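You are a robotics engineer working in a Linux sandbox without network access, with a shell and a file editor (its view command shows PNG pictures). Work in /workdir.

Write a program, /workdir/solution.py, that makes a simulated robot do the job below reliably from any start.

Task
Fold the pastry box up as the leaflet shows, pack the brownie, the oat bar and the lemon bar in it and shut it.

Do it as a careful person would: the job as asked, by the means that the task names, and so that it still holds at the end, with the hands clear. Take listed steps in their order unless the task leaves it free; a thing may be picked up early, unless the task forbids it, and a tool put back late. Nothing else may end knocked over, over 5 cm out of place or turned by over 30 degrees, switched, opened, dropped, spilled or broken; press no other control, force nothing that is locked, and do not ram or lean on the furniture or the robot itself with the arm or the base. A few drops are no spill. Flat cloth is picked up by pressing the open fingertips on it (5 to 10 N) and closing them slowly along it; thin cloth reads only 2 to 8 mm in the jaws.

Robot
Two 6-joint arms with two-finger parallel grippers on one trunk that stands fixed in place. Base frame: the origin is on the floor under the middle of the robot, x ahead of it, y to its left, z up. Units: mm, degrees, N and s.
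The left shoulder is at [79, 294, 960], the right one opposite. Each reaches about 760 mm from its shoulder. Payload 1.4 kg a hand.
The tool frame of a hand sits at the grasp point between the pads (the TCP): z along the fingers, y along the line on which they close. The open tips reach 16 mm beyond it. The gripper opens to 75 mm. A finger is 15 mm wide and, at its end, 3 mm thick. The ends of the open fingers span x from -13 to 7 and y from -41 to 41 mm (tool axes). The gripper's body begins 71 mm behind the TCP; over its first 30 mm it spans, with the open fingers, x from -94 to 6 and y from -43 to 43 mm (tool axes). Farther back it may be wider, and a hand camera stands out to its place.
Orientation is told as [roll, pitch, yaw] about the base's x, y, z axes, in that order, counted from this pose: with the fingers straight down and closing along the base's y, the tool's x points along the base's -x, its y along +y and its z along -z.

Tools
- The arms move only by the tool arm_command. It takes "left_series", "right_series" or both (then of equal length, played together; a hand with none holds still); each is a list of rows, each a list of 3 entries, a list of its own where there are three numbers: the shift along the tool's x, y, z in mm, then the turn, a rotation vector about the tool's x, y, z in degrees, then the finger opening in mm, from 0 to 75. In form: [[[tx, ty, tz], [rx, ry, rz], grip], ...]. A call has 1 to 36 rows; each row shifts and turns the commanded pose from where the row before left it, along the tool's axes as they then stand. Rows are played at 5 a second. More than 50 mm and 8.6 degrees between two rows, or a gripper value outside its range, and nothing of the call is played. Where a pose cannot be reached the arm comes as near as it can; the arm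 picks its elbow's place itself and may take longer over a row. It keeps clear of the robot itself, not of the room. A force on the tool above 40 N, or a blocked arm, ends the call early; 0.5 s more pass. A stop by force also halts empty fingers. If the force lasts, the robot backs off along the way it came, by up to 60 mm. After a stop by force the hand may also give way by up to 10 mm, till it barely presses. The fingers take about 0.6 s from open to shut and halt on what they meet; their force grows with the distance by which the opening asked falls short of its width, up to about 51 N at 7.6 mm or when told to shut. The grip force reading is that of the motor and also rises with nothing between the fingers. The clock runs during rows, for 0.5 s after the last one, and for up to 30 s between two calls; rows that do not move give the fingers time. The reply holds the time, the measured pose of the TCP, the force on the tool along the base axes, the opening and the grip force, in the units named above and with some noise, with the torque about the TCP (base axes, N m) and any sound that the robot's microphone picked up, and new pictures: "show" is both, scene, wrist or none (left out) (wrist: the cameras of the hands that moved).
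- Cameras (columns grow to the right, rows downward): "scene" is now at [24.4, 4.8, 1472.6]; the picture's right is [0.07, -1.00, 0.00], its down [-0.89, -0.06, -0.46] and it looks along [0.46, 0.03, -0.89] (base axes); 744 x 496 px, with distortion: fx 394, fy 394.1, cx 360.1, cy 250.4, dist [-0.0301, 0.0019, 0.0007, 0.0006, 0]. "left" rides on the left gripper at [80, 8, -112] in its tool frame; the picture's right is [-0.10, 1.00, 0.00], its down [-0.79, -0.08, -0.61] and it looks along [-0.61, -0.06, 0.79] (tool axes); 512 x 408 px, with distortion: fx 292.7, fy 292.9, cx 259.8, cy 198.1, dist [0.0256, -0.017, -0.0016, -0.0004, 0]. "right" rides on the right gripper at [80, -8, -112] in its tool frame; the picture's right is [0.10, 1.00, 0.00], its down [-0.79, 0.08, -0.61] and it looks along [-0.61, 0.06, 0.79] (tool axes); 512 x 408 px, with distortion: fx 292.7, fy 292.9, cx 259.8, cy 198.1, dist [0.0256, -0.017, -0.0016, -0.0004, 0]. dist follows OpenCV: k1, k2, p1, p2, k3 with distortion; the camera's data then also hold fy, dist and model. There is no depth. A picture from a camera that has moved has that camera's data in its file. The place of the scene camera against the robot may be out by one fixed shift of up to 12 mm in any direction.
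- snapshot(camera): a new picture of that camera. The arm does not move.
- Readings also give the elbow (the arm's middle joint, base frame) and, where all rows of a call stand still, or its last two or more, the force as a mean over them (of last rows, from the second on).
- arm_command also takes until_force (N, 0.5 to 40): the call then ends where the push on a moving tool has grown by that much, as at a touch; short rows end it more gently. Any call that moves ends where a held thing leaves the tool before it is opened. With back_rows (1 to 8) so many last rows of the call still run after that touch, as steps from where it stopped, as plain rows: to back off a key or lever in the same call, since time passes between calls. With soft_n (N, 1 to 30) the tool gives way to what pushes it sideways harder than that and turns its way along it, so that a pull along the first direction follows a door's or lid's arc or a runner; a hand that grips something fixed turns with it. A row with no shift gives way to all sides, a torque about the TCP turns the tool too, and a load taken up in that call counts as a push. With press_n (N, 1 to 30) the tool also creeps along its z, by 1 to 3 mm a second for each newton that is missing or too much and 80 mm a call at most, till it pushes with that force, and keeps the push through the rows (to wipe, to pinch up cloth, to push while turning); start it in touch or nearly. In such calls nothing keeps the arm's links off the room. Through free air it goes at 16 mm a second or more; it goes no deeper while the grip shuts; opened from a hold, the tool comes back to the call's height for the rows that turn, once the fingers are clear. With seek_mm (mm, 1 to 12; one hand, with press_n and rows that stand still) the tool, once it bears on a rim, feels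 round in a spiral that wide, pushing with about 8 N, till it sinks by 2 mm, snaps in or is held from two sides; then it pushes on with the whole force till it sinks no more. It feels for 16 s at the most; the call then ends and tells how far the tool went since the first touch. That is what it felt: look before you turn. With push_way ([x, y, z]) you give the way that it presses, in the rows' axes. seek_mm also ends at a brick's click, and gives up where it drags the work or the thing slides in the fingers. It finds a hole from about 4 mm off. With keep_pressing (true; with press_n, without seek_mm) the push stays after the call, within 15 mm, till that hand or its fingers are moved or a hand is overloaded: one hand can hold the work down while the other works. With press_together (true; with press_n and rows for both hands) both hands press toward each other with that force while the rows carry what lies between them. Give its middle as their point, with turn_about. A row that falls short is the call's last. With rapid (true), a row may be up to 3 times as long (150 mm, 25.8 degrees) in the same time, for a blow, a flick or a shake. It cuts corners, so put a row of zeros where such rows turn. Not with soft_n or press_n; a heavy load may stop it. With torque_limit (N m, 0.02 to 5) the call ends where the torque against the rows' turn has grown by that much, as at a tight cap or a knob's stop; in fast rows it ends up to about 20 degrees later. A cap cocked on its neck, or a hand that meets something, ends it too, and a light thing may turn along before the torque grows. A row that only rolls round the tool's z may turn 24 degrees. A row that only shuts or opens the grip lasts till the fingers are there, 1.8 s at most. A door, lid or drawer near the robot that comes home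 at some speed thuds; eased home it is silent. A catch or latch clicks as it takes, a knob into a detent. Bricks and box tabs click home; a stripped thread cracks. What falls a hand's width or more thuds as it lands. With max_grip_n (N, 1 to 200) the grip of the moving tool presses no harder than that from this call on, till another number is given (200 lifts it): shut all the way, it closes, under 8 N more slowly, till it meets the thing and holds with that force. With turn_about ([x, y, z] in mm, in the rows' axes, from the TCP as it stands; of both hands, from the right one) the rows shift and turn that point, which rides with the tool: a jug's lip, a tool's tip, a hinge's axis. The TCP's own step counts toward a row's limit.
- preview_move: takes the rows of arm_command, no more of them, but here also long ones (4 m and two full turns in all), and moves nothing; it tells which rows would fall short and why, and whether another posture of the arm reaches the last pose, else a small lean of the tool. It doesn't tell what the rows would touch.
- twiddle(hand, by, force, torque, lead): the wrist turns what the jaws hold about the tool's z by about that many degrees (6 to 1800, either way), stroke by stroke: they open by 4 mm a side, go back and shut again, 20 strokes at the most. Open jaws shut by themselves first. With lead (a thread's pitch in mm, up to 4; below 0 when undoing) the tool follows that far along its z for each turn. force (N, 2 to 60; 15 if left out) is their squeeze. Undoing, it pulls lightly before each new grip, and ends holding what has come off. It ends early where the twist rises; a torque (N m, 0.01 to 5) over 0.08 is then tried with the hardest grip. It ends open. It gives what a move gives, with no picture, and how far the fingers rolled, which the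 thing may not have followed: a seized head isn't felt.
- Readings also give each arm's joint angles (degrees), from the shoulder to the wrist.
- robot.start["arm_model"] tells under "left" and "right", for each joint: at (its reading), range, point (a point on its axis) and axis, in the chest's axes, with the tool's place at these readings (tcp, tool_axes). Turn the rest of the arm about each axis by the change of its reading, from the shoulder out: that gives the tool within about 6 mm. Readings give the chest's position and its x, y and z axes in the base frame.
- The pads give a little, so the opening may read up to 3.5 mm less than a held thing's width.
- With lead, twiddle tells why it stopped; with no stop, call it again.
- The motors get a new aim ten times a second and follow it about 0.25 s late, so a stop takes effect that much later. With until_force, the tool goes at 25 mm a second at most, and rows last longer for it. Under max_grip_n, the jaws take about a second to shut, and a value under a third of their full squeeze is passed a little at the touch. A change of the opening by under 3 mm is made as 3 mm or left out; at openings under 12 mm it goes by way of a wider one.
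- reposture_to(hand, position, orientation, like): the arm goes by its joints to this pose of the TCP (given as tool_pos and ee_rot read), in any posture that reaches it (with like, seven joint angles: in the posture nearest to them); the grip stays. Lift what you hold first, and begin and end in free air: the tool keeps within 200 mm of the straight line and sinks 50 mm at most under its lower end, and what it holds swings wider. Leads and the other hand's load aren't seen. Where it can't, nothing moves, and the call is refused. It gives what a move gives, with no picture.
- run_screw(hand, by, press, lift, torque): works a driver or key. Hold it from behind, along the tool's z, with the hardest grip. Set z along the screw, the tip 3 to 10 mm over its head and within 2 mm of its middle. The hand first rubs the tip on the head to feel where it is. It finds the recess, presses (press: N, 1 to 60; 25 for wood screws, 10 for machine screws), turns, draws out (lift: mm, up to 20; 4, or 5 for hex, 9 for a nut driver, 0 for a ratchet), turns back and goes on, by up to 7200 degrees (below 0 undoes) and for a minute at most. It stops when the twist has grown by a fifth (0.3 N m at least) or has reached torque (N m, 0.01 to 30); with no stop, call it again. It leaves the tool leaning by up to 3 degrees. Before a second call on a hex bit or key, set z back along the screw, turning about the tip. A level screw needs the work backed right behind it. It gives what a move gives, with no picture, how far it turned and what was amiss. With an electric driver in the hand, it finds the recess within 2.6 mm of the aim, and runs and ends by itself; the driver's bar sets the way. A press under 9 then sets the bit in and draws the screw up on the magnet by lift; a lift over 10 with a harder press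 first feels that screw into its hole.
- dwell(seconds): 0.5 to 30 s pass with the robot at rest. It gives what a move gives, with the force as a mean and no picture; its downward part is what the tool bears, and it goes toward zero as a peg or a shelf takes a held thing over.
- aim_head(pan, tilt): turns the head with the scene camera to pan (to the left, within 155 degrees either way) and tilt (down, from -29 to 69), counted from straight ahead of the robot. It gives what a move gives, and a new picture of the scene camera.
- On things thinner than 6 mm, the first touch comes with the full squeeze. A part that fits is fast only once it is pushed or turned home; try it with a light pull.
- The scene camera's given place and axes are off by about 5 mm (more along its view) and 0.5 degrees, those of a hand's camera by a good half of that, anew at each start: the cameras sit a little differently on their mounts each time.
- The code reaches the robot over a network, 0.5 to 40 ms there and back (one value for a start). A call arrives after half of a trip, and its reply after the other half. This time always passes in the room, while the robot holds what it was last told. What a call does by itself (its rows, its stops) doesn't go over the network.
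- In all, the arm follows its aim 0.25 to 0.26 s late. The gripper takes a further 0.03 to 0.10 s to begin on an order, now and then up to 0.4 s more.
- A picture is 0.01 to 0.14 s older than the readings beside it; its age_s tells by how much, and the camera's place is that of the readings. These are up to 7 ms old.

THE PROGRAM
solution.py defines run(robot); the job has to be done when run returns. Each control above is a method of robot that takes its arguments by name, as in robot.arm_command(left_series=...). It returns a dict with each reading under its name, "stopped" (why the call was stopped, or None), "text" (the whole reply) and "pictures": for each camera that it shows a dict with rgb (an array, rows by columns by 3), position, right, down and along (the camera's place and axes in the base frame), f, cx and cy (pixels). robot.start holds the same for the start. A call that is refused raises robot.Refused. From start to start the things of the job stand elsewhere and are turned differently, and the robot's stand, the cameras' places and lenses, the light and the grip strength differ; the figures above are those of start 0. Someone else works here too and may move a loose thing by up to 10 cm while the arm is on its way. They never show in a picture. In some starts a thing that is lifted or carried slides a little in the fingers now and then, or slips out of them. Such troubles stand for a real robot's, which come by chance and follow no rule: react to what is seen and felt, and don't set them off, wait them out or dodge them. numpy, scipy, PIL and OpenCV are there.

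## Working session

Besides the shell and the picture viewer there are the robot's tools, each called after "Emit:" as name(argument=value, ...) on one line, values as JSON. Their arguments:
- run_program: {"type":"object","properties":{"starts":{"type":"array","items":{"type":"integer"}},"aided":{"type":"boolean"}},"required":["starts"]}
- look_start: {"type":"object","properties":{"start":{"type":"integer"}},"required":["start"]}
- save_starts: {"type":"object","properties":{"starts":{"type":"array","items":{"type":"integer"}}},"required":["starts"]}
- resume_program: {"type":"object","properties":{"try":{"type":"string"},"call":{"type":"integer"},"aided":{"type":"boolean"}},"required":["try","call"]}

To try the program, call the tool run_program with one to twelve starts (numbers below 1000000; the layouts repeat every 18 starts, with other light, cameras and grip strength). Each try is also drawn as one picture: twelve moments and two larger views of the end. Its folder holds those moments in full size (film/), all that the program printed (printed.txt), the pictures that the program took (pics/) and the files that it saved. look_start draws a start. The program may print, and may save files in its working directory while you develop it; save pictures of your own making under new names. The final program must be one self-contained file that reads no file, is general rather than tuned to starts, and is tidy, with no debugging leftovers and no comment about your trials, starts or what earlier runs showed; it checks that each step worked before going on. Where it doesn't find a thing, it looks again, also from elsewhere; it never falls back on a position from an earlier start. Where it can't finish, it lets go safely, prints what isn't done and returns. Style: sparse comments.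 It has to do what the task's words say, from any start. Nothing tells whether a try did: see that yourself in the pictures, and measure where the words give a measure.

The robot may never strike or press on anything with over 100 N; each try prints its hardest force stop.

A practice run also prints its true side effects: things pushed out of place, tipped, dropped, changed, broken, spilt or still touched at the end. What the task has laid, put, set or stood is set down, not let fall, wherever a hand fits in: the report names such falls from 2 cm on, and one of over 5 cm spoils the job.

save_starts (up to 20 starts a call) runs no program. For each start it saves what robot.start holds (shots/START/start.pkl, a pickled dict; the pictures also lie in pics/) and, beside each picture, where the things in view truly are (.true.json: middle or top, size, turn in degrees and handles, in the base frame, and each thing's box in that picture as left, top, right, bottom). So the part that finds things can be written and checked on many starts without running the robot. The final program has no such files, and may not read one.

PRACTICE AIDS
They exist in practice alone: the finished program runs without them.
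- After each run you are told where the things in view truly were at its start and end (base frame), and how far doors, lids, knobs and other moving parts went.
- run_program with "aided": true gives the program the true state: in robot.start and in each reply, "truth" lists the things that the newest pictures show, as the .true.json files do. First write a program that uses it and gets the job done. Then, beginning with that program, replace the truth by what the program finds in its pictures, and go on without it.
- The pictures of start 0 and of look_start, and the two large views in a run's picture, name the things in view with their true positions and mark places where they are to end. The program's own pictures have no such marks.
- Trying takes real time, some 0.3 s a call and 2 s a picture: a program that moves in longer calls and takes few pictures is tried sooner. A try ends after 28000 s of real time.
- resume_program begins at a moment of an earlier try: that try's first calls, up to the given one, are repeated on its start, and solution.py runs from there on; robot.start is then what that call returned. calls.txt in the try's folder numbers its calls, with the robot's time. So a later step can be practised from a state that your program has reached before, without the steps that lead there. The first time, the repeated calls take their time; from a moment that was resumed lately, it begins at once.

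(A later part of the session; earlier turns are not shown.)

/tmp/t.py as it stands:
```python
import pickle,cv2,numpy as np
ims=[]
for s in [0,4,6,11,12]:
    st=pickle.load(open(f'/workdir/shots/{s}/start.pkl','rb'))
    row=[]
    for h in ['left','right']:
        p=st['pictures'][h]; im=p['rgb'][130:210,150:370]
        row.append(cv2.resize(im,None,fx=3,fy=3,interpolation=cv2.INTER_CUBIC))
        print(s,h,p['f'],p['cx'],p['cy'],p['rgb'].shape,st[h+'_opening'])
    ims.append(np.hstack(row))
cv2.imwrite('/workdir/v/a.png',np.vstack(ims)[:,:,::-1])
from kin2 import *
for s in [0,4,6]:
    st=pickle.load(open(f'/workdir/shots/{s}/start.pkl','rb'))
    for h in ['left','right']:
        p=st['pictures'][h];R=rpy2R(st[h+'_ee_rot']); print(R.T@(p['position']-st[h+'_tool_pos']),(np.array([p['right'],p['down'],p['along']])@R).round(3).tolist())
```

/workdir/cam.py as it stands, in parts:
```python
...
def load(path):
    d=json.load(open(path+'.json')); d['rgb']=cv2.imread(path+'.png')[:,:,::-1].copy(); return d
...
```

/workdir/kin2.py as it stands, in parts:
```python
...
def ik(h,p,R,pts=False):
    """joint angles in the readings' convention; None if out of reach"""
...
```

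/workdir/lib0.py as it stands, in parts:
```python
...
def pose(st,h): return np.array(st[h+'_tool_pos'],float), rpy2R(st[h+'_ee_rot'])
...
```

View /workdir/v/a.png

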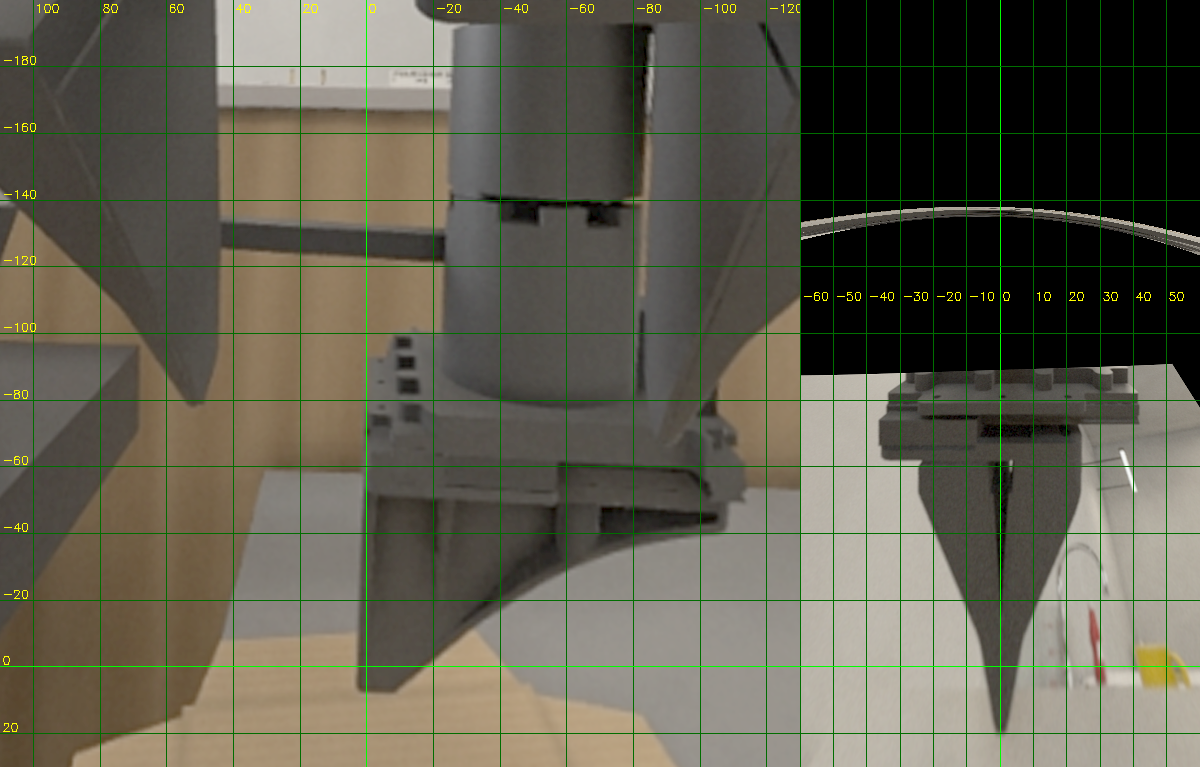

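```bash
cd /workdir; cp /tmp/t.py t.py; python3 t.py && python3 -c "
import cv2
a=cv2.imread('v/a.png'); cv2.imwrite('v/a.png',a[:720])"
```

```text
0 left 292.7 259.8 198.1 (408, 512, 3) 74.9
0 right 292.7 259.8 198.1 (408, 512, 3) 74.9
4 left 292.7 259.8 198.1 (408, 512, 3) 75.1
4 right 292.7 259.8 198.1 (408, 512, 3) 75.1
6 left 292.7 259.8 198.1 (408, 512, 3) 74.9
6 right 292.7 259.8 198.1 (408, 512, 3) 74.9
11 left 292.7 259.8 198.1 (408, 512, 3) 74.9
11 right 292.7 259.8 198.1 (408, 512, 3) 74.9
12 left 292.7 259.8 198.1 (408, 512, 3) 75.0
12 right 292.7 259.8 198.1 (408, 512, 3) 75.0
[  79.20361728    7.65744061 -111.71101384] [[-0.097, 0.995, 0.0], [-0.787, -0.076, -0.612], [-0.609, -0.06, 0.791]]
[  80.49694703   -6.99912419 -110.57343161] [[0.097, 0.995, 0.0], [-0.787, 0.077, -0.612], [-0.609, 0.059, 0.791]]
[  80.12974249    7.11466932 -111.72777564] [[-0.098, 0.995, -0.001], [-0.787, -0.078, -0.612], [-0.609, -0.059, 0.791]]
[  79.34794334   -7.62104882 -110.81698201] [[0.097, 0.995, -0.0], [-0.787, 0.076, -0.612], [-0.609, 0.06, 0.791]]
[  79.92152541    7.14554786 -111.84377909] [[-0.097, 0.995, -0.0], [-0.788, -0.077, -0.611], [-0.608, -0.059, 0.792]]
[  79.32554423   -7.26088606 -111.07757455] [[0.097, 0.995, -0.0], [-0.787, 0.077, -0.612], [-0.609, 0.06, 0.791]]
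```

View /workdir/v/a.png

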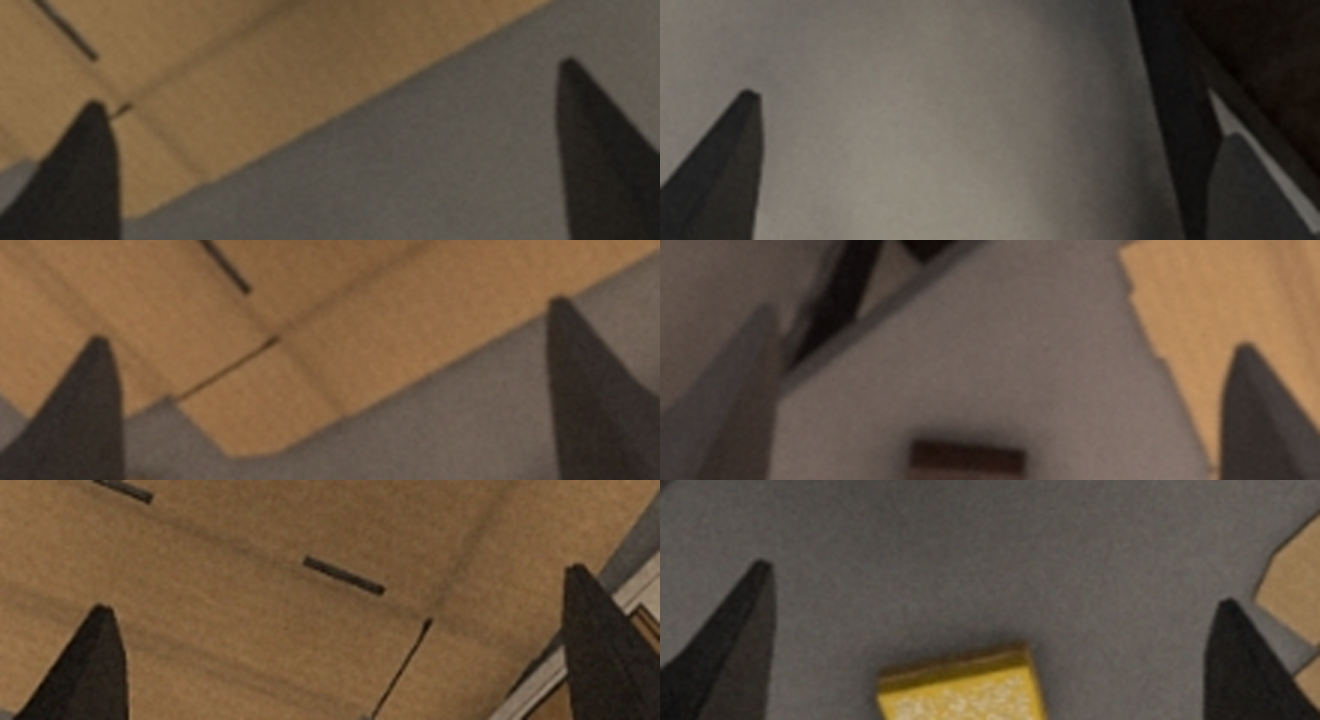

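```bash
cd /workdir; mkdir -p src ck; cat > src/a_geom.py <<'EOF'
"""Folds the pastry box, packs the three cakes and shuts the lid."""
import math

import cv2
import numpy as np
from scipy.optimize import least_squares
from scipy.spatial.transform import Rotation

X, Y, Z = np.eye(3)
TABLE = 740.0
CARD = 3.0
SIDE = {'left': 1, 'right': -1}
OTHER = {'left': 'right', 'right': 'left'}


class Failed(Exception):
    pass


def vec(*v):
    return np.array(v, float)


def unit(v):
    return np.asarray(v, float) / np.linalg.norm(v)


def rot(axis, deg):
    x, y, z = unit(axis)
    k = np.array([[0, -z, y], [z, 0, -x], [-y, x, 0]])
    t = math.radians(deg)
    return np.eye(3) + math.sin(t) * k + (1 - math.cos(t)) * k @ k


def from_rotvec(deg):
    size = np.linalg.norm(deg)
    return rot(deg, size) if size > 1e-12 else np.eye(3)


def rotvec(R):
    return Rotation.from_matrix(R).as_rotvec(degrees=True)


def sind(a):
    return math.sin(math.radians(a))


def cosd(a):
    return math.cos(math.radians(a))


def wrap(a, period=360):
    return (a + period / 2) % period - period / 2


def frame(p=(0, 0, 0), R=np.eye(3)):
    T = np.eye(4)
    T[:3, :3], T[:3, 3] = R, p
    return T


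def inv(T):
    return frame(-T[:3, :3].T @ T[:3, 3], T[:3, :3].T)


def apply(T, P):
    return np.asarray(P, float) @ T[:3, :3].T + T[:3, 3]


def blend(A, B, t):
    turn = from_rotvec(t * rotvec(A[:3, :3].T @ B[:3, :3]))
    return frame(A[:3, 3] + t * (B[:3, 3] - A[:3, 3]), A[:3, :3] @ turn)


def shifted(T, d):
    return frame(T[:3, 3] + d, T[:3, :3])


# ---------------------------------------------------------------- the arms

DOWN = np.diag([-1.0, 1, -1])
JOINT_LO = vec(-148, -88, 20, -88, 2, -118)
JOINT_HI = vec(173, 118, 175, 88, 178, 118)
UPPER, FORE, FORE_BEND = 264.0, math.hypot(245, 60), math.degrees(math.atan2(60, 245))
TIP = vec(1.5, 0, 16)


def attitude(yaw, pitch=0, roll=0):
    """Fingers down and the camera behind, heading yaw; pitch swings the tips ahead, roll to the left."""
    return rot(Z, yaw) @ rot(Y, -pitch) @ rot(X, roll) @ DOWN


def tip_at(p, R, point=TIP):
    return frame(np.asarray(p, float) - R @ point, R)


def skeleton(side, q):
    """The tool's pose and the places of shoulder, elbow and both wrist joints."""
    s = SIDE[side]
    out = vec(cosd(q[0]), -s * sind(q[0]), 0)
    across = vec(-out[1], out[0], 0)
    shoulder = vec(60, 300 * s, 960) + 20 * out
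    elbow = shoulder + UPPER * (out * sind(q[1]) + Z * cosd(q[1]))
    a = q[1] + q[2] - FORE_BEND
    wrist = elbow + FORE * (out * sind(a) + Z * cosd(a))
    a = q[1] + q[2] + q[3]
    link = out * sind(a) + Z * cosd(a)
    x0 = out * cosd(a) - Z * sind(a)
    z = link * sind(q[4]) - s * across * cosd(q[4])
    y0 = link * s * cosd(q[4]) + across * sind(q[4])
    x = x0 * cosd(q[5]) - s * y0 * sind(q[5])
    y = s * x0 * sind(q[5]) + y0 * cosd(q[5])
    knuckle = wrist + 74 * link
    return frame(knuckle + 44 * x + 166.3 * z, np.array([x, y, z]).T), (shoulder, elbow, wrist, knuckle)


def joints_for(side, T):
    s = SIDE[side]
    x, z = T[:3, 0], T[:3, 2]
    w = T[:3, 3] - 44 * x - 166.3 * z - vec(60, 300 * s, 960)
    az = math.atan2(w[1], w[0])
    out = vec(math.cos(az), math.sin(az), 0)
    across = vec(-out[1], out[0], 0)
    pitch = wrap(math.degrees(math.atan2(-z[2], z @ out)) - 90) + 90
    swing = math.degrees(math.asin(max(-1, min(1, z @ across))))
    r, h = math.hypot(w[0], w[1]) - 20 - 74 * cosd(pitch), w[2] + 74 * sind(pitch)
    c = (r * r + h * h - UPPER ** 2 - FORE ** 2) / (2 * UPPER * FORE)
    if abs(c) > 1:
        return None
    bend = math.acos(c)
    q1 = math.degrees(math.atan2(r, h) - math.atan2(FORE * math.sin(bend), UPPER + FORE * c))
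    q2 = math.degrees(bend) + FORE_BEND
    x0 = -out * sind(pitch) - Z * cosd(pitch)
    y0 = across * cosd(swing) - (out * cosd(pitch) - Z * sind(pitch)) * sind(swing)
    roll = math.degrees(math.atan2(x @ y0, x @ x0))
    return vec(-s * math.degrees(az), q1, q2, pitch + 90 - q1 - q2, 90 + s * swing, -s * roll)


def slack(side, T):
    """Degrees that the tightest joint has left at this pose."""
    q = joints_for(side, T)
    return -99.0 if q is None else float(min((q - JOINT_LO).min(), (JOINT_HI - q).min()))


def gravity_levers(side, q):
    """The weight's torque on each joint, in N m."""
    T, (shoulder, elbow, wrist, knuckle) = skeleton(side, q)
    s = SIDE[side]
    across = vec(s * sind(q[0]), cosd(q[0]), 0)
    link = (knuckle - wrist) / 74
    masses = [(12, (shoulder + elbow) / 2), (10, (elbow + wrist) / 2), (5, knuckle), (9, apply(T, (-40, 0, -105)))]
    pivots = [(shoulder, across), (elbow, across), (wrist, across), (knuckle, s * np.cross(link, across))]
    torque = np.zeros(6)
    for i, (p, axis) in enumerate(pivots):
        moment = sum(m * (c - p) for m, c in masses[i:])
        torque[i + 1] = (moment[0] * axis[1] - moment[1] * axis[0]) / 1000
    return torque


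# ---------------------------------------------------------------- cameras

class View:
    """A picture with its lens; T is the camera's pose."""

    def __init__(self, picture, T=None):
        self.rgb = np.asarray(picture['rgb'])
        axes = np.array([picture['right'], picture['down'], picture['along']], float).T
        self.told = frame(picture['position'], Rotation.from_matrix(axes).as_matrix())
        self.T = self.told if T is None else T
        self.K = np.array([[picture['f'], 0, picture['cx']],
                           [0, picture.get('fy', picture['f']), picture['cy']], [0, 0, 1]], float)
        self.D = np.array(picture.get('dist', np.zeros(5)), float)

    def pixels(self, P, T=None):
        T = self.T if T is None else T
        Q = (np.asarray(P, float) - T[:3, 3]) @ T[:3, :3]
        depth = np.maximum(Q[..., 2], 1e-3)
        x, y = np.clip(Q[..., 0] / depth, -1.6, 1.6), np.clip(Q[..., 1] / depth, -1.6, 1.6)
        r = x * x + y * y
        k1, k2, p1, p2, k3 = self.D
        f = 1 + r * (k1 + r * (k2 + r * k3))
        u = x * f + 2 * p1 * x * y + p2 * (r + 2 * x * x)
        v = y * f + p1 * (r + 2 * y * y) + 2 * p2 * x * y
        return np.stack([self.K[0, 0] * u + self.K[0, 2], self.K[1, 1] * v + self.K[1, 2]], -1)

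    def inside(self, uv, border=5):
        h, w = self.rgb.shape[:2]
        return (uv[..., 0] > border) & (uv[..., 0] < w - 1 - border) & \
               (uv[..., 1] > border) & (uv[..., 1] < h - 1 - border)

    def rays(self, uv):
        n = cv2.undistortPoints(np.asarray(uv, float).reshape(-1, 1, 2), self.K, self.D).reshape(-1, 2)
        return np.c_[n, np.ones(len(n))] @ self.T[:3, :3].T

    def at_height(self, uv, z):
        r = self.rays(uv)
        return self.T[:3, 3] + r * ((z - self.T[2, 3]) / r[:, 2])[:, None]


def sample(image, uv, border=cv2.BORDER_REPLICATE):
    uv = np.asarray(uv, np.float32)
    if uv.ndim == 2:
        return sample(image, uv[:, None], border)[:, 0]
    return cv2.remap(image, uv[..., 0], uv[..., 1], cv2.INTER_LINEAR, borderMode=border)
EOF
cat > src/b_blank.py <<'EOF'
# ---------------------------------------------------------------- the flat blank
# Box frame: origin on the table under the base's middle, +y toward the lid.

# Marks on one half of the blank: x0, y0, x1, y1, kind (0 cut edge, 1 slit or slot, 2 crease).
MARKS = [
    (0, -212, 32, -212, 0), (38, -215, 66, -215, 0), (72, -212, 85.7, -212, 0), (85.7, -212, 88.5, -160, 0),
    (95, -153.4, 135, -153.4, 0), (135.6, -151.3, 144.7, -133, 0), (144.6, -131, 144.6, -95, 0),
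    (146.6, -93, 146.6, 93, 0), (144.6, 95, 144.6, 131, 0), (145.2, 131, 135.3, 151.2, 0),
    (135, 151.7, 100, 151.7, 0), (98.6, 160.3, 110.8, 170, 0), (110.9, 170.4, 122.9, 187.3, 0),
    (123.2, 187.5, 134.2, 209, 0), (134.2, 210, 134.2, 309, 0), (131.5, 311, 88.5, 327.7, 0),
    (82.6, 335.5, 71.5, 380.1, 0), (71, 381.6, 0, 381.6, 0), (93.6, -97, 93.6, -149, 1), (93.2, 97, 93.2, 147, 1),
    (36, -90, 70, -90, 1), (0, -96.8, 88, -96.8, 2), (0, 96.7, 88, 96.7, 2), (91.3, -85, 91.3, 85, 2),
    (0, 151.9, 84, 151.9, 2), (0, 334, 80, 334, 2), (86.8, 165, 86.8, 325, 2), (98, 93.4, 143, 93.4, 2),
    (98, -93.5, 143, -93.5, 2)]
HALF_OUTLINE = [(86, -212), (88.5, -153), (135, -153), (146, -131), (146, 131), (135, 152), (87, 152), (111, 170),
                (134, 209), (134, 310), (84, 330), (71, 381.6)]
OUTLINE = np.array(HALF_OUTLINE + [(-x, y) for x, y in HALF_OUTLINE[::-1]], float)


def mark_points():
    rows = []
    for x0, y0, x1, y1, kind in MARKS:
        a, b = vec(x0, y0), vec(x1, y1)
        e = unit(b - a)
        for t in np.arange(2.5, np.linalg.norm(b - a) - 2.4, 4):
            x, y = a + e * t
            rows += [(s * x, y, CARD, s * e[1], -e[0], 0, kind) for s in (1, -1)]
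    rows = np.array(rows)
    return rows[:, :3], rows[:, 3:6], rows[:, 6].astype(int)


MARK_AT, MARK_OUT, MARK_KIND = mark_points()


def warmth(rgb, blur=0.8):
    f = cv2.GaussianBlur(rgb.astype(np.float32), (0, 0), blur)
    return np.ascontiguousarray(f[..., 0] - f[..., 2]), np.ascontiguousarray(f[..., 0])


def find_blank(view):
    """Coarse pose of the flat blank: its outline laid over the card's colour, seen from above."""
    cell = 5.0
    gx, gy = np.meshgrid(np.arange(-300, 1100, cell), np.arange(-900, 1000, cell))
    top = sample(view.rgb.astype(np.float32), view.pixels(np.stack([gx, gy, np.full_like(gx, TABLE)], -1)),
                 cv2.BORDER_CONSTANT)
    top = cv2.GaussianBlur(top, (0, 0), 0.8) + 1
    tint, light = np.log(top[..., 0] / top[..., 2]), top[..., 0]
    near = (gx > 150) & (gx < 650) & (abs(gy) < 450) & (light > 50)
    grey, brown = np.percentile(tint[near], [25, 90])
    card = np.clip((tint - grey) / (brown - grey), 0, 1)
    card[light < 0.5 * np.median(light[near & (card > 0.8)])] = 0.3
    card = card.astype(np.float32) - 0.3
    best = None
    for yaw in range(0, 360, 3):
        shape = np.zeros((181, 181), np.uint8)
        corners = OUTLINE @ rot(Z, yaw)[:2, :2].T / cell + 90
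        cv2.fillPoly(shape, [np.round(corners).astype(np.int32)], 1)
        ring = cv2.dilate(shape, np.ones((11, 11), np.uint8)) - shape
        pattern = shape / shape.sum() - 1.0 * ring / ring.sum()
        score = cv2.matchTemplate(card, pattern.astype(np.float32), cv2.TM_CCORR)
        _, peak, _, (i, j) = cv2.minMaxLoc(score)
        if best is None or peak > best[0]:
            best = peak, frame((gx[j + 90, i + 90], gy[j + 90, i + 90], TABLE), rot(Z, yaw))
    return best


def match_marks(view, T, reach, use=None):
    """Where the blank's marks show within reach pixels of where a camera at T (box frame) expects them."""
    if not hasattr(view, 'warm'):
        view.warm, view.red = warmth(view.rgb)
        view.soft = cv2.GaussianBlur(view.red, (0, 0), 1.0)
    pick = np.ones(len(MARK_AT), bool) if use is None else use
    P, out, kind = MARK_AT[pick].copy(), MARK_OUT[pick], MARK_KIND[pick]
    P[(((T[:3, 3] - P) * out).sum(1) > 0) & (kind == 0), 2] = 0
    uv = view.pixels(P, T)
    ok = view.inside(uv, 6)
    P, out, kind, uv = P[ok], out[ok], kind[ok], uv[ok]
    if len(P) < 10:
        return P[:0], uv[:0], uv[:0], kind[:0]
    along = view.pixels(P + np.cross(Z, out), T) - uv
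    n = np.c_[along[:, 1], -along[:, 0]] / np.linalg.norm(along, axis=1)[:, None]
    scale = ((view.pixels(P + out, T) - uv) * n).sum(1)
    n *= np.sign(scale)[:, None]
    t = np.arange(-reach, reach + 0.01, 0.5)

    def at(image, d):
        return sample(image, uv[:, None] + (t + np.reshape(d, (-1, 1)))[..., None] * n[:, None])

    level = np.percentile(sample(view.warm, view.pixels(P - 8 * out, T)), 70) + 1e-3
    edge = (at(view.warm, -1) - at(view.warm, 1)) / level * (at(view.red, 3) > 0.42 * at(view.red, -3))
    w = np.maximum(2.5, 4 * abs(scale))
    middle = (at(view.soft, 0) + at(view.soft, w / 4) + at(view.soft, -w / 4)) / 3
    beside = np.minimum(at(view.soft, -w), at(view.soft, w))
    line = (0.5 * (at(view.soft, -w) + at(view.soft, w)) - middle) / (beside + 1)
    line *= np.minimum(at(view.warm, -w), at(view.warm, w)) > 0.5 * level
    gain = np.where(kind[:, None] == 0, edge, line)
    k, i = gain.argmax(1), np.arange(len(P))
    ok = (gain[i, k] > np.choose(kind, [0.2, 0.06, 0.025])) & (k > 0) & (k < len(t) - 1)
    k = np.clip(k, 1, len(t) - 2)
    a, b, c = gain[i, k - 1], gain[i, k], gain[i, k + 1]
    found = uv + n * (t[k] + 0.25 * (a - c) / np.minimum(a - 2 * b + c, -1e-6))[:, None]
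    return P[ok], found[ok], n[ok], kind[ok]


def mark_errors(view, T, match):
    P, found, n, kind = match
    return ((view.pixels(P, T) - found) * n).sum(1) * np.where(kind == 2, 0.5, 1)


def solve(errors, spread, soft, start=None, rounds=4):
    """Robust Gauss-Newton fit; spread is how far each unknown is expected to lie from zero."""
    spread = np.asarray(spread, float)
    x = np.zeros(len(spread)) if start is None else np.array(start, float)
    for _ in range(rounds):
        e = errors(x)
        J = np.array([(errors(x + d) - e) / 1e-3 for d in np.eye(len(x)) * 1e-3]).T
        w = 1 / (1 + (e / soft) ** 2) ** 2 / (4 * soft) ** 2
        x = x - np.linalg.solve(J.T @ (J * w[:, None]) + np.diag(spread ** -2), J.T @ (w * e) + x / spread ** 2)
    return x


def nudge(x):
    return frame(x[:3], from_rotvec(x[3:6]))


def locate_camera(view, T, reaches=(28, 28, 14, 7, 3), use=None):
    """The camera's pose in the box frame, fitted to the marks from the guess T."""
    x, match = np.zeros(6), None
    for reach in reaches:
        match = match_marks(view, T @ nudge(x), reach, use)
        if len(match[0]) < 15:
            return T, match, 0
        x = solve(lambda y: mark_errors(view, T @ nudge(y), match), [12] * 3 + [4] * 3, reach / 4, x)
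    T = T @ nudge(x)
    return T, match, int((abs(mark_errors(view, T, match)) < 0.7).sum())


def locate_blank(view, box, reaches=(12, 8, 4, 3), use=None):
    """The box's pose on the table, fitted to the marks from the guess box."""
    def placed(x):
        return box @ frame((x[0], x[1], 0), rot(Z, x[2]))

    x, match = np.zeros(3), None
    for reach in reaches:
        match = match_marks(view, inv(placed(x)) @ view.T, reach, use)
        if len(match[0]) < 15:
            return box, 0
        x = solve(lambda y: mark_errors(view, inv(placed(y)) @ view.T, match), [30, 30, 10], reach / 4, x)
    return placed(x), int((abs(mark_errors(view, inv(placed(x)) @ view.T, match)) < 0.8).sum())


def finger_tip(view, guess):
    """The pixel of a dark fingertip that points up in the picture, in front of the card."""
    u, v = np.round(guess).astype(int)
    patch = cv2.GaussianBlur(view.rgb[v - 22:v + 30, u - 26:u + 27, 0].astype(np.float32), (0, 0), 0.6)
    bright, dark = np.median(patch[:20]), np.percentile(patch[-10:], 8)
    if dark > 0.65 * bright:
        return None
    cover = np.clip((bright - patch) / (bright - dark), 0, 1)
    solid = cv2.morphologyEx((cover > 0.5).astype(np.uint8), cv2.MORPH_OPEN, np.ones((3, 3), np.uint8))
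    _, labels = cv2.connectedComponents(solid)
    low = labels[-1][labels[-1] > 0]
    if not len(low):
        return None
    finger = labels == np.bincount(low).argmax()
    top = np.flatnonzero(finger.any(1))[0]
    cover *= cv2.dilate(finger.astype(np.uint8), np.ones((5, 5), np.uint8))
    width = cover.sum(1)
    if not 4 < top < 38 or width[top + 3] > 12:
        return None
    row = np.interp(2.5, np.maximum.accumulate(width[top - 3:top + 4]), np.arange(top - 3, top + 4))
    rows = slice(top, top + 3)
    column = (cover[rows] * np.arange(53)).sum() / cover[rows].sum()
    return vec(u - 26 + column, v - 22 + row)
EOF
cat > build.py <<'EOF'
import glob,sys
src='\n\n'.join(open(f).read() for f in sorted(glob.glob('/workdir/src/*.py')))
open('/workdir/core.py','w').write(src)
EOF
python3 build.py; cat > t.py <<'EOF'
import pickle,json,time
from core import *
np.set_printoptions(precision=1,suppress=True,linewidth=150)
for h in SIDE:
    q=vec(20,30,80,40,70,30); print(joints_for(h,skeleton(h,q)[0]), gravity_levers(h,q))
import kin2; T=skeleton('right',q)[0]; print(kin2.ik('right',T[:3,3],T[:3,:3]))
for s in range(18):
    st=pickle.load(open(f'shots/{s}/start.pkl','rb'))
    b=[t for t in json.load(open(f'shots/{s}/pics/000_scene.true.json'))['things'] if t['name']=='pastry box'][0]
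    v=View(st['pictures']['scene']); t0=time.time(); sc,B=find_blank(v); B2,n=locate_blank(v,B)
    print(s,round(sc,2),n,B2[:2,3]-b['centre'][:2],round(rotvec(B2[:3,:3])[2]-b['yaw'],1),round(time.time()-t0,1),end=' ')
    for h in SIDE:
        v=View(st['pictures'][h]); T=frame(st[h+'_tool_pos'],Rotation.from_euler('xyz',st[h+'_ee_rot'],degrees=True).as_matrix()@DOWN)
        for y in (-39,39):
            g=v.pixels(apply(T,(6,y,16))); f=finger_tip(v,g); print(None if f is None else f-g,end=' ')
    print()
EOF
python3 t.py
```

```text
[20. 30. 80. 40. 70. 30.] [0.  9.5 5.5 0.7 0.2 0. ]
[20. 30. 80. 40. 70. 30.] [0.  9.5 5.5 0.7 0.2 0. ]
[20. 30. 80. 40. 70. 30.]
0 0.71 551 [-2.9 -7.1] -0.5 0.4 [-1.1 -1.3] [ 1.7 -2.2] [-0.9  5.1] None 
1 0.72 517 [-3.2  2.4] -0.2 0.4 [-23.6  -3.8] [3.4 1.8] [-0.9 -1.3] [ 4.7 -1.1] 
2 0.47 363 [5.3 4.2] 0.7 0.3 [-3.1 -4.8] [ 2.9 -5.9] [-3.4  5.4] [-0.1  5.8] 
3 0.72 625 [6.2 9.7] -0.3 0.3 [0.5 5.1] [1.3 4. ] None [-5.4 -3.7] 
4 0.64 395 [-4.6  3. ] -0.4 0.3 [-0.9 -5.1] [-0.7 -5.1] None [ 7.3 -1.9] 
5 0.58 436 [ 4.1 -1.2] 0.3 0.4 [-2.6 -8.4] [ 2.6 -9.1] [-6.4  3.2] None 
6 0.55 291 [-2.5 -3.2] -0.4 0.3 [-0.1  5.3] [24.6 -8. ] [3.  4.4] [2.7 3.9] 
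7 0.43 53 [-31.4 -22.4] 16.5 0.3 [-2.6  1.6] [-1.   0.9] [-2.1  5.5] [-1.   5.3] 
8 0.56 242 [-15.2  -2.1] 0.4 0.3 [-4.7  0.6] [-2.8  0.5] [4.8 3.2] [1.4 3.2] 
9 0.55 408 [-8.2  1.1] 0.6 0.4 [ -1.5 -10.7] [-0.2 -6.8] [-0.8  9.8] [-2.7  8. ] 
10 0.6 384 [-9.6  1.2] 0.3 0.4 [-9.3 -2.5] [-5.3 -3.1] [-4.4  2.2] [-5.8  2.3] 
11 0.58 471 [-11.3   6.1] -0.0 0.3 [-0.4  8.2] [-4.8  8.2] [-5.8 -0.4] None 
12 0.61 402 [-1.7  1.1] 0.0 0.3 [ 1.2 -0.8] [ 2.1 -0.8] [ 0.9 -5.3] None 
13 0.55 414 [  2.6 -11.5] 0.2 0.4 [4.5 2.4] [4.9 2.1] [2.5 4.8] None 
14 0.55 439 [-4.6  8.9] 0.1 0.4 [6.6 5.6] [2.  6.4] [ 3.9 -4.8] [-0.8 -5.1] 
15 0.65 488 [ 8.3 -1.4] -0.3 0.3 [-3.1  0.1] [-4.6  0.5] [ 0.4 -2.7] [ 3.8 -1.2] 
16 0.76 477 [-2.6 -4. ] -0.3 0.4 [2.3 4.7] [-2.1  4.9] [7.7 6. ] None 
17 0.58 293 [  3.9 -10. ] 0.2 0.4 [3.6 3.6] [-3.5  4.8] None [ 1.6 -6. ] 
```

```bash
cd /workdir; cat > src/c_rig.py <<'EOF'
# ---------------------------------------------------------------- moving the robot

def read_pose(reading, side):
    turn = Rotation.from_euler('xyz', reading[side + '_ee_rot'], degrees=True).as_matrix()
    return frame(reading[side + '_tool_pos'], turn @ DOWN)


def read_joints(reading, side):
    q = joints_for(side, read_pose(reading, side))
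    return np.delete(np.array(reading[side + '_joint angles'], float), 2) if q is None else q


class Hand:
    """Keeps the commanded pose and translates between true and read poses."""

    def __init__(self, side, reading):
        self.side = side
        self.offset, self.flex, self.mount = np.zeros(6), 0.0, np.zeros(6)
        self.trim = np.zeros(3)
        self.lens = inv(read_pose(reading, side)) @ View(reading['pictures'][side]).told
        self.command = read_pose(reading, side)
        self.grip = float(np.clip(reading[side + '_opening'], 0, 75))

    def bend(self, q):
        return self.offset + self.flex * gravity_levers(self.side, q)

    def true(self, q):
        return shifted(skeleton(self.side, q + self.bend(q))[0], self.trim)

    def as_read(self, T):
        q = joints_for(self.side, shifted(T, -self.trim))
        if q is None:
            raise Failed(f'the {self.side} hand cannot reach {np.round(T[:3, 3])}')
        return skeleton(self.side, q - self.bend(q))[0]

    def camera(self, q):
        return self.true(q) @ self.lens @ nudge(self.mount)


class Rig:
    def __init__(self, robot):
        self.robot = robot
        self.reading = robot.start
        self.hands = {side: Hand(side, robot.start) for side in SIDE}
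        self.aim = {side: self.pose(side) for side in SIDE}
        self.head_error = np.zeros(6)

    def pose(self, side):
        return self.hands[side].true(read_joints(self.reading, side))

    def tip(self, side):
        return apply(self.pose(side), TIP)

    def play(self, paths, grips=None, **options):
        """Plays lists of true poses, one a row; a grip is a number or one number a row."""
        count = max(len(p) for p in paths.values())
        rows = {}
        for side, path in paths.items():
            hand = self.hands[side]
            grip = (grips or {}).get(side, hand.grip)
            grip = list(grip) if np.ndim(grip) else [grip]
            rows[side] = [(T, hand.as_read(T), float(np.clip(grip[min(i, len(grip) - 1)], 0, 75)))
                          for i, T in enumerate(path + path[-1:] * (count - len(path)))]
        pending = []
        last = {side: self.hands[side].command for side in paths}
        for i in range(count):
            parts = max(steps_between(last[s], rows[s][i][1], 49, 8.5) for s in paths)
            pending += [{s: (rows[s][i][0], blend(last[s], rows[s][i][1], (k + 1) / parts), rows[s][i][2])
                         for s in paths} for k in range(parts)]
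            last = {s: rows[s][i][1] for s in paths}
        while pending:
            batch, pending = pending[:36], pending[36:]
            series = {side + '_series': [] for side in paths}
            for row in batch:
                for side, (T, command, grip) in row.items():
                    hand = self.hands[side]
                    step = inv(hand.command) @ command
                    series[side + '_series'].append([step[:3, 3].tolist(), rotvec(step[:3, :3]).tolist(), grip])
                    hand.command, hand.grip, self.aim[side] = command, grip, T
            self.reading = self.robot.arm_command(**series, **options)
            if self.reading['stopped']:
                for side in paths:
                    self.hands[side].command = read_pose(self.reading, side)
                    self.aim[side] = self.pose(side)
                return False
        return True

    def line(self, side, *poses, step=40, turn=8):
        path, start = [], self.aim[side]
        for T in poses:
            n = steps_between(start, T, step, turn)
            path += [blend(start, T, (k + 1) / n) for k in range(n)]
            start = T
        return path

    def move(self, side, *poses, grip=None, step=40, turn=8, **options):
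        grips = None if grip is None else {side: grip}
        return self.play({side: self.line(side, *poses, step=step, turn=turn)}, grips, **options)

    def swing(self, side, T, floor):
        """A path by the joints, with the fingertips kept above floor."""
        a, b = joints_for(side, self.aim[side]), joints_for(side, T)
        if a is None or b is None:
            return self.line(side, T)
        n = max(steps_between(self.aim[side], T, 40, 7), int(abs(b - a).max() / 7) + 1)
        path = [skeleton(side, a + (b - a) * (k + 1) / n)[0] for k in range(n)]
        return [shifted(P, Z * max(0, floor - apply(P, TIP)[2])) for P in path[:-1]] + [T]

    def set_grip(self, side, opening, **options):
        return self.play({side: [self.aim[side]] * 2}, {side: opening}, **options)

    def look(self, camera):
        view = View(self.robot.snapshot(camera=camera)['pictures'][camera])
        if camera == 'scene':
            view.T = view.told @ nudge(self.head_error)
        else:
            view.q = read_joints(self.reading, camera)
            view.T = self.hands[camera].camera(view.q)
        return view


def steps_between(A, B, step, turn):
    angle = np.linalg.norm(rotvec(A[:3, :3].T @ B[:3, :3]))
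    return max(1, math.ceil(max(np.linalg.norm(B[:3, 3] - A[:3, 3]) / step, angle / turn) - 1e-9))


def park_pose(side):
    return tip_at((250, 380 * SIDE[side], 930), attitude(15 * SIDE[side]))


# ---------------------------------------------------------------- calibration on the blank

def pose_spread(view, T, match):
    """Whitening matrix for the error of a camera pose that was fitted to these marks."""
    e = mark_errors(view, T, match)
    J = np.array([(mark_errors(view, T @ nudge(d), match) - e) / 1e-3 for d in np.eye(6) * 1e-3]).T
    J = J[abs(e) < 0.7]
    cover = np.linalg.inv(J.T @ J / 0.8 ** 2 + 1e-4 * np.eye(6))
    if hasattr(view, 'q'):
        cover += np.diag([0.6 ** 2] * 3 + [0.2 ** 2] * 3)
    return np.linalg.inv(np.linalg.cholesky(cover))


def calibrate(rig, box, shots, tips):
    """Fits joint errors and camera mounts to pictures of the blank; returns the blank's pose."""
    def unpack(x):
        rig.head_error = x[4:10]
        for side, y in zip(SIDE, (x[10:23], x[23:36])):
            hand = rig.hands[side]
            hand.offset, hand.mount, hand.flex = y[:6], y[6:12], y[12] + 0.08
        return box @ frame(x[:3], rot(Z, x[3]))

    def errors(x):
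        B, out = unpack(x), []
        for camera, view, T, whiten in shots:
            model = view.told @ nudge(rig.head_error) if camera == 'scene' else rig.hands[camera].camera(view.q)
            d = inv(B @ T) @ model
            out += list(whiten @ np.r_[d[:3, 3], rotvec(d[:3, :3])])
        for side, view, point, pixel in tips:
            hand = rig.hands[side]
            out += list((view.pixels(point, hand.lens @ nudge(hand.mount)) - pixel) / 0.4)
        return np.r_[out, x / spread]

    spread = np.array([20, 20, 3, 3] + [7, 7, 9, 0.5, 0.5, 0.5] + 2 * ([1.5] * 5 + [3] + [3] * 3 + [0.3] * 3 + [0.08]))
    fit = least_squares(errors, np.zeros(36), loss='soft_l1', f_scale=2, x_scale=spread, max_nfev=12)
    rig.cal_res = fit.fun[:-36]
    return unpack(fit.x)


def calibration_poses(side, box, count):
    """Reachable poses from which the hand's camera sees much of the blank, as different as may be."""
    found = []
    for x in (-90, -30, 30, 90):
        for y in range(-200, 330, 50):
            p = apply(box, (x, y, 75))
            heading = math.degrees(math.atan2(p[1] - 300 * SIDE[side], p[0] - 60))
            for turn, pitch, roll in ((0, 0, 0), (55, 0, 0), (-55, 0, 0), (0, 35, 0), (30, 10, 28), (-30, 10, -28)):
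                T = tip_at(p, attitude(heading + turn, pitch, roll))
                camera = apply(T, (80, 0, -112))
                ray = T[:3, :3] @ vec(-0.35, 0, 0.94)
                centre = apply(inv(box), camera + ray * (TABLE - camera[2]) / ray[2])
                if slack(side, T) > 10 and abs(centre[0]) < 70 and -150 < centre[1] < 230 and clear_of_trunk(T):
                    found.append((T, joints_for(side, T)))
    if not found:
        return []
    q = np.array([f[1] for f in found]) * (2, 2, 1, 1, 1, 0.5)
    chosen = [int(np.linalg.norm(q - q.mean(0), axis=1).argmin())]
    while len(chosen) < min(count, len(found)):
        chosen.append(int(np.min([np.linalg.norm(q - q[i], axis=1) for i in chosen], 0).argmax()))
    return [found[i][0] for i in sorted(chosen, key=lambda i: q[i][5])]


def clear_of_trunk(T):
    corners = apply(T, [(95, 0, -112), (0, 45, -70), (0, -45, -70), (-94, 45, -70), (-94, -45, -70), (0, 0, 0)])
    return corners[:, 0].min() > 175


def survey(rig):
    """Finds the blank and calibrates both arms and all cameras on it."""
    rig.play({side: rig.swing(side, park_pose(side), 900) for side in SIDE}, dict.fromkeys(SIDE, 0))
    view = rig.look('scene')
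    box, _ = locate_blank(view, find_blank(view)[1])
    T, match, count = locate_camera(view, inv(box) @ view.T, (4, 3))
    shots, tips = [('scene', view, T, pose_spread(view, T, match))], []
    for side in SIDE:
        for pose in calibration_poses(side, box, 6):
            rig.play({side: rig.swing(side, pose, TABLE + 70) + [pose]})
            view = rig.look(side)
            T, match, count = locate_camera(view, inv(box) @ view.T)
            print(side, count, len(match[0]))
            if count < 40:
                continue
            shots.append((side, view, T, pose_spread(view, T, match)))
            tips += see_tips(rig, side, view, T)
            if not any(t[0] == side and t[2][1] for t in tips):
                rig.set_grip(side, 75)
                tips += see_tips(rig, side, rig.look(side), T)
                rig.set_grip(side, 0)
            box = calibrate(rig, box, shots, tips)
        rig.play({side: rig.swing(side, park_pose(side), TABLE + 70)})
    rig.shots, rig.tips = shots, tips
    return box


def see_tips(rig, side, view, T):
    """Fingertips that stand out against the card, as (side, view, point on the tool, pixel)."""
    half = rig.reading[side + '_opening'] / 2
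    points = [vec(6, 0, 16)] if half < 2 else [vec(6, s * (half + 1.3), 16) for s in (1, -1)]
    seen = []
    for point in points:
        guess = view.pixels(point, rig.hands[side].lens)
        ground = View.at_height(type('V', (), dict(T=T, rays=lambda s, uv: view.rays(uv) @ view.T[:3, :3] @ T[:3, :3].T))(), guess, CARD)[0]
        if cv2.pointPolygonTest(OUTLINE.astype(np.float32), (ground[0], ground[1]), True) < 18:
            return []
        pixel = finger_tip(view, guess)
        if pixel is None:
            return []
        seen.append((side, view, point, pixel))
    return seen
EOF
python3 build.py
cat > dev.py <<'EOF'
import sys,pickle,os,time
sys.path.insert(0,'/workdir')
from core import *
np.set_printoptions(precision=1,suppress=True,linewidth=170)
class Counted:
    def __init__(s,robot,n=0): s.r=robot; s.n=n; s.start=robot.start; s.Refused=robot.Refused; s.truth={}
    def __getattr__(s,k):
        f=getattr(s.r,k)
        def g(**a):
            s.n+=1; r=f(**a)
            for t in r.get('truth') or []: s.truth[t['name'].replace('pastry box ','')]=t
            if r.get('truth'): s.fresh=[t['name'].replace('pastry box ','') for t in r['truth']]
            for l in r['text'].split('\n'):
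                if l.split(':')[0] not in r and 'joints allow' not in l and l.strip(): print('  [%d] TEXT'%s.n,l[:300])
            for k2 in r:
                if 'sound' in k2 or (k2=='stopped' and r[k2]): print('  [%d]'%s.n,k2,r[k2])
            return r
        return g
def save(name,rig,*rest):
    r=rig.robot; rig.robot=None; rd=rig.reading; rig.reading={k:v for k,v in rd.items() if k!='pictures'}
    pickle.dump((r.n,rig,rest),open(f'/workdir/ck/{name}.pkl','wb')); rig.robot=r; rig.reading=rd; print('CHECKPOINT',name,'call',r.n)
def load(name,robot):
    n,rig,rest=pickle.load(open(f'/workdir/ck/{name}.pkl','rb')); rig.robot=Counted(robot,n); return (rig,)+tuple(rest)
SHORT={'left side':'Ls','right side':'Rs','left front ear':'LFe','right front ear':'RFe','left back ear':'LBe','right back ear':'RBe','front wall':'FW','wall top':'WT','inner wall':'IW','back wall':'BW','lid':'lid','left lid wing':'Lw','right lid wing':'Rw','lid flap':'flap'}
def truth(rig,tag='',cam='scene'):
    v=rig.look(cam); r=rig.robot; b=r.truth.get('pastry box')
    print(f'[{r.n}] {tag}:',(b['centre'],b['yaw'],b['tilt']) if 'pastry box' in r.fresh else '',' '.join(f"{SHORT[k]}={r.truth[k]['now']:.0f}" for k in SHORT if k in r.fresh and abs(r.truth[k]['now'])>0.5))
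    return v
def status(rig,side,box,tag=''):
    print('   ',tag,side,'tip',apply(inv(box),rig.tip(side)),'aim',apply(inv(box),apply(rig.aim[side],TIP)),'F',box[:3,:3].T@rig.reading[side+'_ft_force'],'open',rig.reading[side+'_opening'])
EOF
cat > solution.py <<'EOF'
import sys; sys.path.insert(0,'/workdir')
from dev import *
def run(robot):
    rig=Rig(Counted(robot))
    box=survey(rig)
    print(box[:3,3],rotvec(box[:3,:3])); print(rig.head_error)
    for h in rig.hands.values(): print(h.offset,h.mount,round(h.flex,3))
    n=len(rig.shots); print(rig.cal_res[:6*n].reshape(-1,6)); print(rig.cal_res[6*n:])
    save('cal_%d_%d'%tuple(robot.start['truth'][0]['centre'][:2]),rig,box)
    for side,p in (('left',(0,60,0)),('right',(0,-60,0))):
        w=apply(box,p); hd=math.degrees(math.atan2(w[1]-300*SIDE[side],w[0]-60)); R=attitude(hd,10)
        rig.play({side:rig.swing(side,tip_at(w+30*Z,R),770)})
        for z in (12,8,5,3,1,-2,-5,-10,-15,-5,0,5,10):
            rig.move(side,tip_at(w+z*Z,R)); status(rig,side,box)
        rig.move(side,tip_at(w+50*Z,R))
        rig.play({side:rig.swing(side,park_pose(side),790)})
EOF
```

```text
(no output)
```

Emit:
run_program(starts=[15], aided=true)

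```text
start 15: the program ran to its end; ended at 86 s after 66 calls; force stops 0; side effects: none; picture: runs/007_start15/film.png
truly, at the start (base frame, mm): pastry box middle [379.0, -87.0, 741.0], turned 9.0 degrees; brownie middle [605.0, -350.0, 752.0], turned 143.0 degrees; pastry box inside top [378.0, -85.0, 743.0], turned 9.0 degrees; oat bar middle [507.0, -350.0, 751.0], turned 73.0 degrees; lemon bar middle [574.0, -503.0, 750.0], turned -17.0 degrees; pastry box left back ear middle [242.0, 17.0, 741.0], turned to 0.0 degrees (shut 90.0, open 0.0); pastry box back wall middle [360.0, 36.0, 741.0], turned to -0.0 degrees (shut 90.0, open 0.0); pastry box left side middle [261.0, -104.0, 741.0], turned to -0.0 degrees (shut 90.0, open 0.0); pastry box left lid wing middle [234.0, 141.0, 741.0], turned to 0.0 degrees (shut 90.0, open 0.0); pastry box lid middle [342.0, 154.0, 741.0], turned to 0.0 degrees (shut 90.0, open 0.0); pastry box right back ear middle [478.0, 53.0, 741.0], turned to 0.0 degrees (shut 90.0, open 0.0); pastry box inner wall middle [406.0, -270.0, 741.0], turned to -0.0 degrees (shut 90.0, open 0.0); pastry box left front ear middle [279.0, -226.0, 741.0], turned to -0.0 degrees (shut 90.0, open 0.0); pastry box right side middle [496.0, -69.0, 741.0], turned to 0.0 degrees (shut 90.0, open 0.0); pastry box wall top middle [402.0, -240.0, 741.0], turned to -0.0 degrees (shut 90.0, open 0.0); pastry box front wall middle [397.0, -209.0, 741.0], turned to -0.0 degrees (shut 90.0, open 0.0)
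truly, at the end (base frame, mm): pastry box middle [379.0, -87.0, 742.0], turned 9.0 degrees; brownie middle [605.0, -350.0, 752.0], turned 143.0 degrees; pastry box inside top [378.0, -85.0, 743.0], turned 9.0 degrees; oat bar middle [507.0, -350.0, 751.0], turned 73.0 degrees; lemon bar middle [574.0, -503.0, 750.0], turned -17.0 degrees; pastry box lid flap middle [325.0, 267.0, 741.0], turned to 0.0 degrees (shut 90.0, open 0.0); pastry box left front ear middle [279.0, -226.0, 742.0], turned to 0.0 degrees (shut 90.0, open 0.0); pastry box inner wall middle [406.0, -270.0, 742.0], turned to -0.0 degrees (shut 90.0, open 0.0); pastry box wall top middle [402.0, -240.0, 742.0], turned to -0.0 degrees (shut 90.0, open 0.0); pastry box front wall middle [397.0, -209.0, 742.0], turned to 0.0 degrees (shut 90.0, open 0.0); pastry box left lid wing middle [234.0, 141.0, 742.0], turned to -0.0 degrees (shut 90.0, open 0.0); pastry box lid middle [342.0, 154.0, 742.0], turned to -0.0 degrees (shut 90.0, open 0.0); pastry box left side middle [261.0, -104.0, 742.0], turned to 0.0 degrees (shut 90.0, open 0.0); pastry box right lid wing middle [449.0, 174.0, 742.0], turned to 0.0 degrees (shut 90.0, open 0.0); pastry box right front ear middle [515.0, -190.0, 742.0], turned to 0.0 degrees (shut 90.0, open 0.0); pastry box back wall middle [360.0, 36.0, 742.0], turned to 0.0 degrees (shut 90.0, open 0.0)
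truly, parts that move: pastry box left back ear turns from 90 (shut) to 0 (open) degrees: 0 at the start, 0 to 0 on the way, 0 at the end; pastry box back wall turns from 90 (shut) to 0 (open) degrees: -0 at the start, -0 to -0 on the way, 0 at the end; pastry box left side turns from 90 (shut) to 0 (open) degrees: -0 at the start, -0 to -0 on the way, 0 at the end; pastry box left lid wing turns from 90 (shut) to 0 (open) degrees: 0 at the start, 0 to 0 on the way, -0 at the end; pastry box lid turns from 90 (shut) to 0 (open) degrees: 0 at the start, 0 to 0 on the way, -0 at the end; pastry box right back ear turns from 90 (shut) to 0 (open) degrees: 0 at the start, 0 to 0 on the way, 0 at the end; pastry box inner wall turns from 90 (shut) to 0 (open) degrees: -0 at the start, -0 to -0 on the way, -0 at the end; pastry box left front ear turns from 90 (shut) to 0 (open) degrees: -0 at the start, -0 to -0 on the way, 0 at the end
2.2  0.6 -1.3]
 [ 2.5  0.   0.1  0.3  0.   0.5]
 [-1.7  0.3 -0.1 -0.8  0.1 -0.6]
 [ 2.5 -0.6  2.1  1.   1.2  0.5]
 [ 0.2  0.7  1.  -2.4 -0.8  1.1]
 [-1.2  0.3 -0.8  1.   1.   0.4]
 [-0.1  0.1  0.  -0.7 -1.2 -0. ]
 [-1.7 -0.1  1.5  0.4 -1.2 -0.7]]
[ 0.   0.4 -2.6 -1.1  1.6 -1.1 -0.3  0.4  0.6  0.3  0.3  0.6 -0.3  0.4 -1.9 -0.2  3.5 -0.2 -0.  -0.1 -0.3 -0.1 -0.5  0.3  0.3  0.1]
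CHECKPOINT cal_379_-87 call 34
     left tip [ 0.  58.8 12.9] aim [-0. 60. 12.] F [ 1.7 -3.7 -1. ] open 0.0
     left tip [ 0.3 59.7  8.6] aim [-0. 60.  8.] F [ 1.8 -4.1 -0.5] open 0.0
     left tip [ 0.2 59.9  6.2] aim [-0. 60.  5.] F [ 1.  -1.1  0.4] open 0.0
     left tip [-0.2 59.6  4.7] aim [-0. 60.  3.] F [-2.9  2.9  2.4] open 0.0
     left tip [-0.4 59.5  4.3] aim [-0. 60.  1.] F [ 1.2 -2.2  4.9] open 0.0
     left tip [-0.7 59.6  3.6] aim [-0. 60. -2.] F [ 1.3 -1.4  9.8] open 0.0
     left tip [-0.3 60.1  2.5] aim [-0. 60. -5.] F [-2.8  1.8 14.1] open 0.0
     left tip [-0.8 60.3  1.7] aim [ -0.  60. -10.] F [-1.   0.2 20. ] open 0.0
     left tip [-1.  60.7  0.7] aim [ -0.  60. -15.] F [-1.5  1.7 27.1] open 0.0
     left tip [-0.5 60.1  2.8] aim [-0. 60. -5.] F [-1.6  2.  12.8] open 0.0
     left tip [-0.6 59.6  3.8] aim [-0. 60.  0.] F [ 0.9 -1.3  7.4] open 0.0
     left tip [-0.1 59.2  5.3] aim [-0. 60.  5.] F [ 2.3 -2.1  0. ] open 0.0
     left tip [-0.4 60.7  9.3] aim [-0. 60. 10.] F [ 1.6 -2.1 -1.1] open 0.0
     right tip [  0.4 -60.3  11.3] aim [  0. -60.  12.] F [-1.  -0.9  1.3] open 0.0
     right tip [  0.5 -60.6   7.8] aim [  0. -60.   8.] F [0.8 0.5 0.7] open 0.0
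     right tip [  0.2 -60.8   4.8] aim [  0. -60.   5.] F [0.  0.3 0.7] open 0.0
     right tip [  0.1 -60.9   3.9] aim [  0. -60.   3.] F [-0.6  0.2  2.9] open 0.0
     right tip [ -0.  -60.9   3.4] aim [  0. -60.   1.] F [-1.  -0.2  6.3] open 0.0
     right tip [ -0.4 -61.    2.7] aim [  0. -60.  -2.] F [-0.3 -0.2 13.2] open 0.0
     right tip [ -0.5 -61.5   1.8] aim [  0. -60.  -5.] F [-3.   0.1 20.6] open 0.0
     right tip [ -1.2 -61.5   0.4] aim [  0. -60. -10.] F [-2.8 -0.8 29.9] open 0.0
     right tip [ -4.9 -62.3  -3.6] aim [  0. -60. -15.] F [-3.3 -1.  34.7] open 0.0
     right tip [ -0.7 -60.9   2. ] aim [  0. -60.  -5.] F [-0.8  0.2 21.8] open 0.0
     right tip [ -0.2 -60.8   3. ] aim [  0. -60.   0.] F [ 0.9  0.5 11.8] open 0.0
     right tip [  0.3 -60.2   4.6] aim [  0. -60.   5.] F [2.7 1.9 0.5] open 0.0
     right tip [ -0.3 -61.2   8.3] aim [  0. -60.  10.] F [-0.2  0.5 -0.7] open 0.0
```

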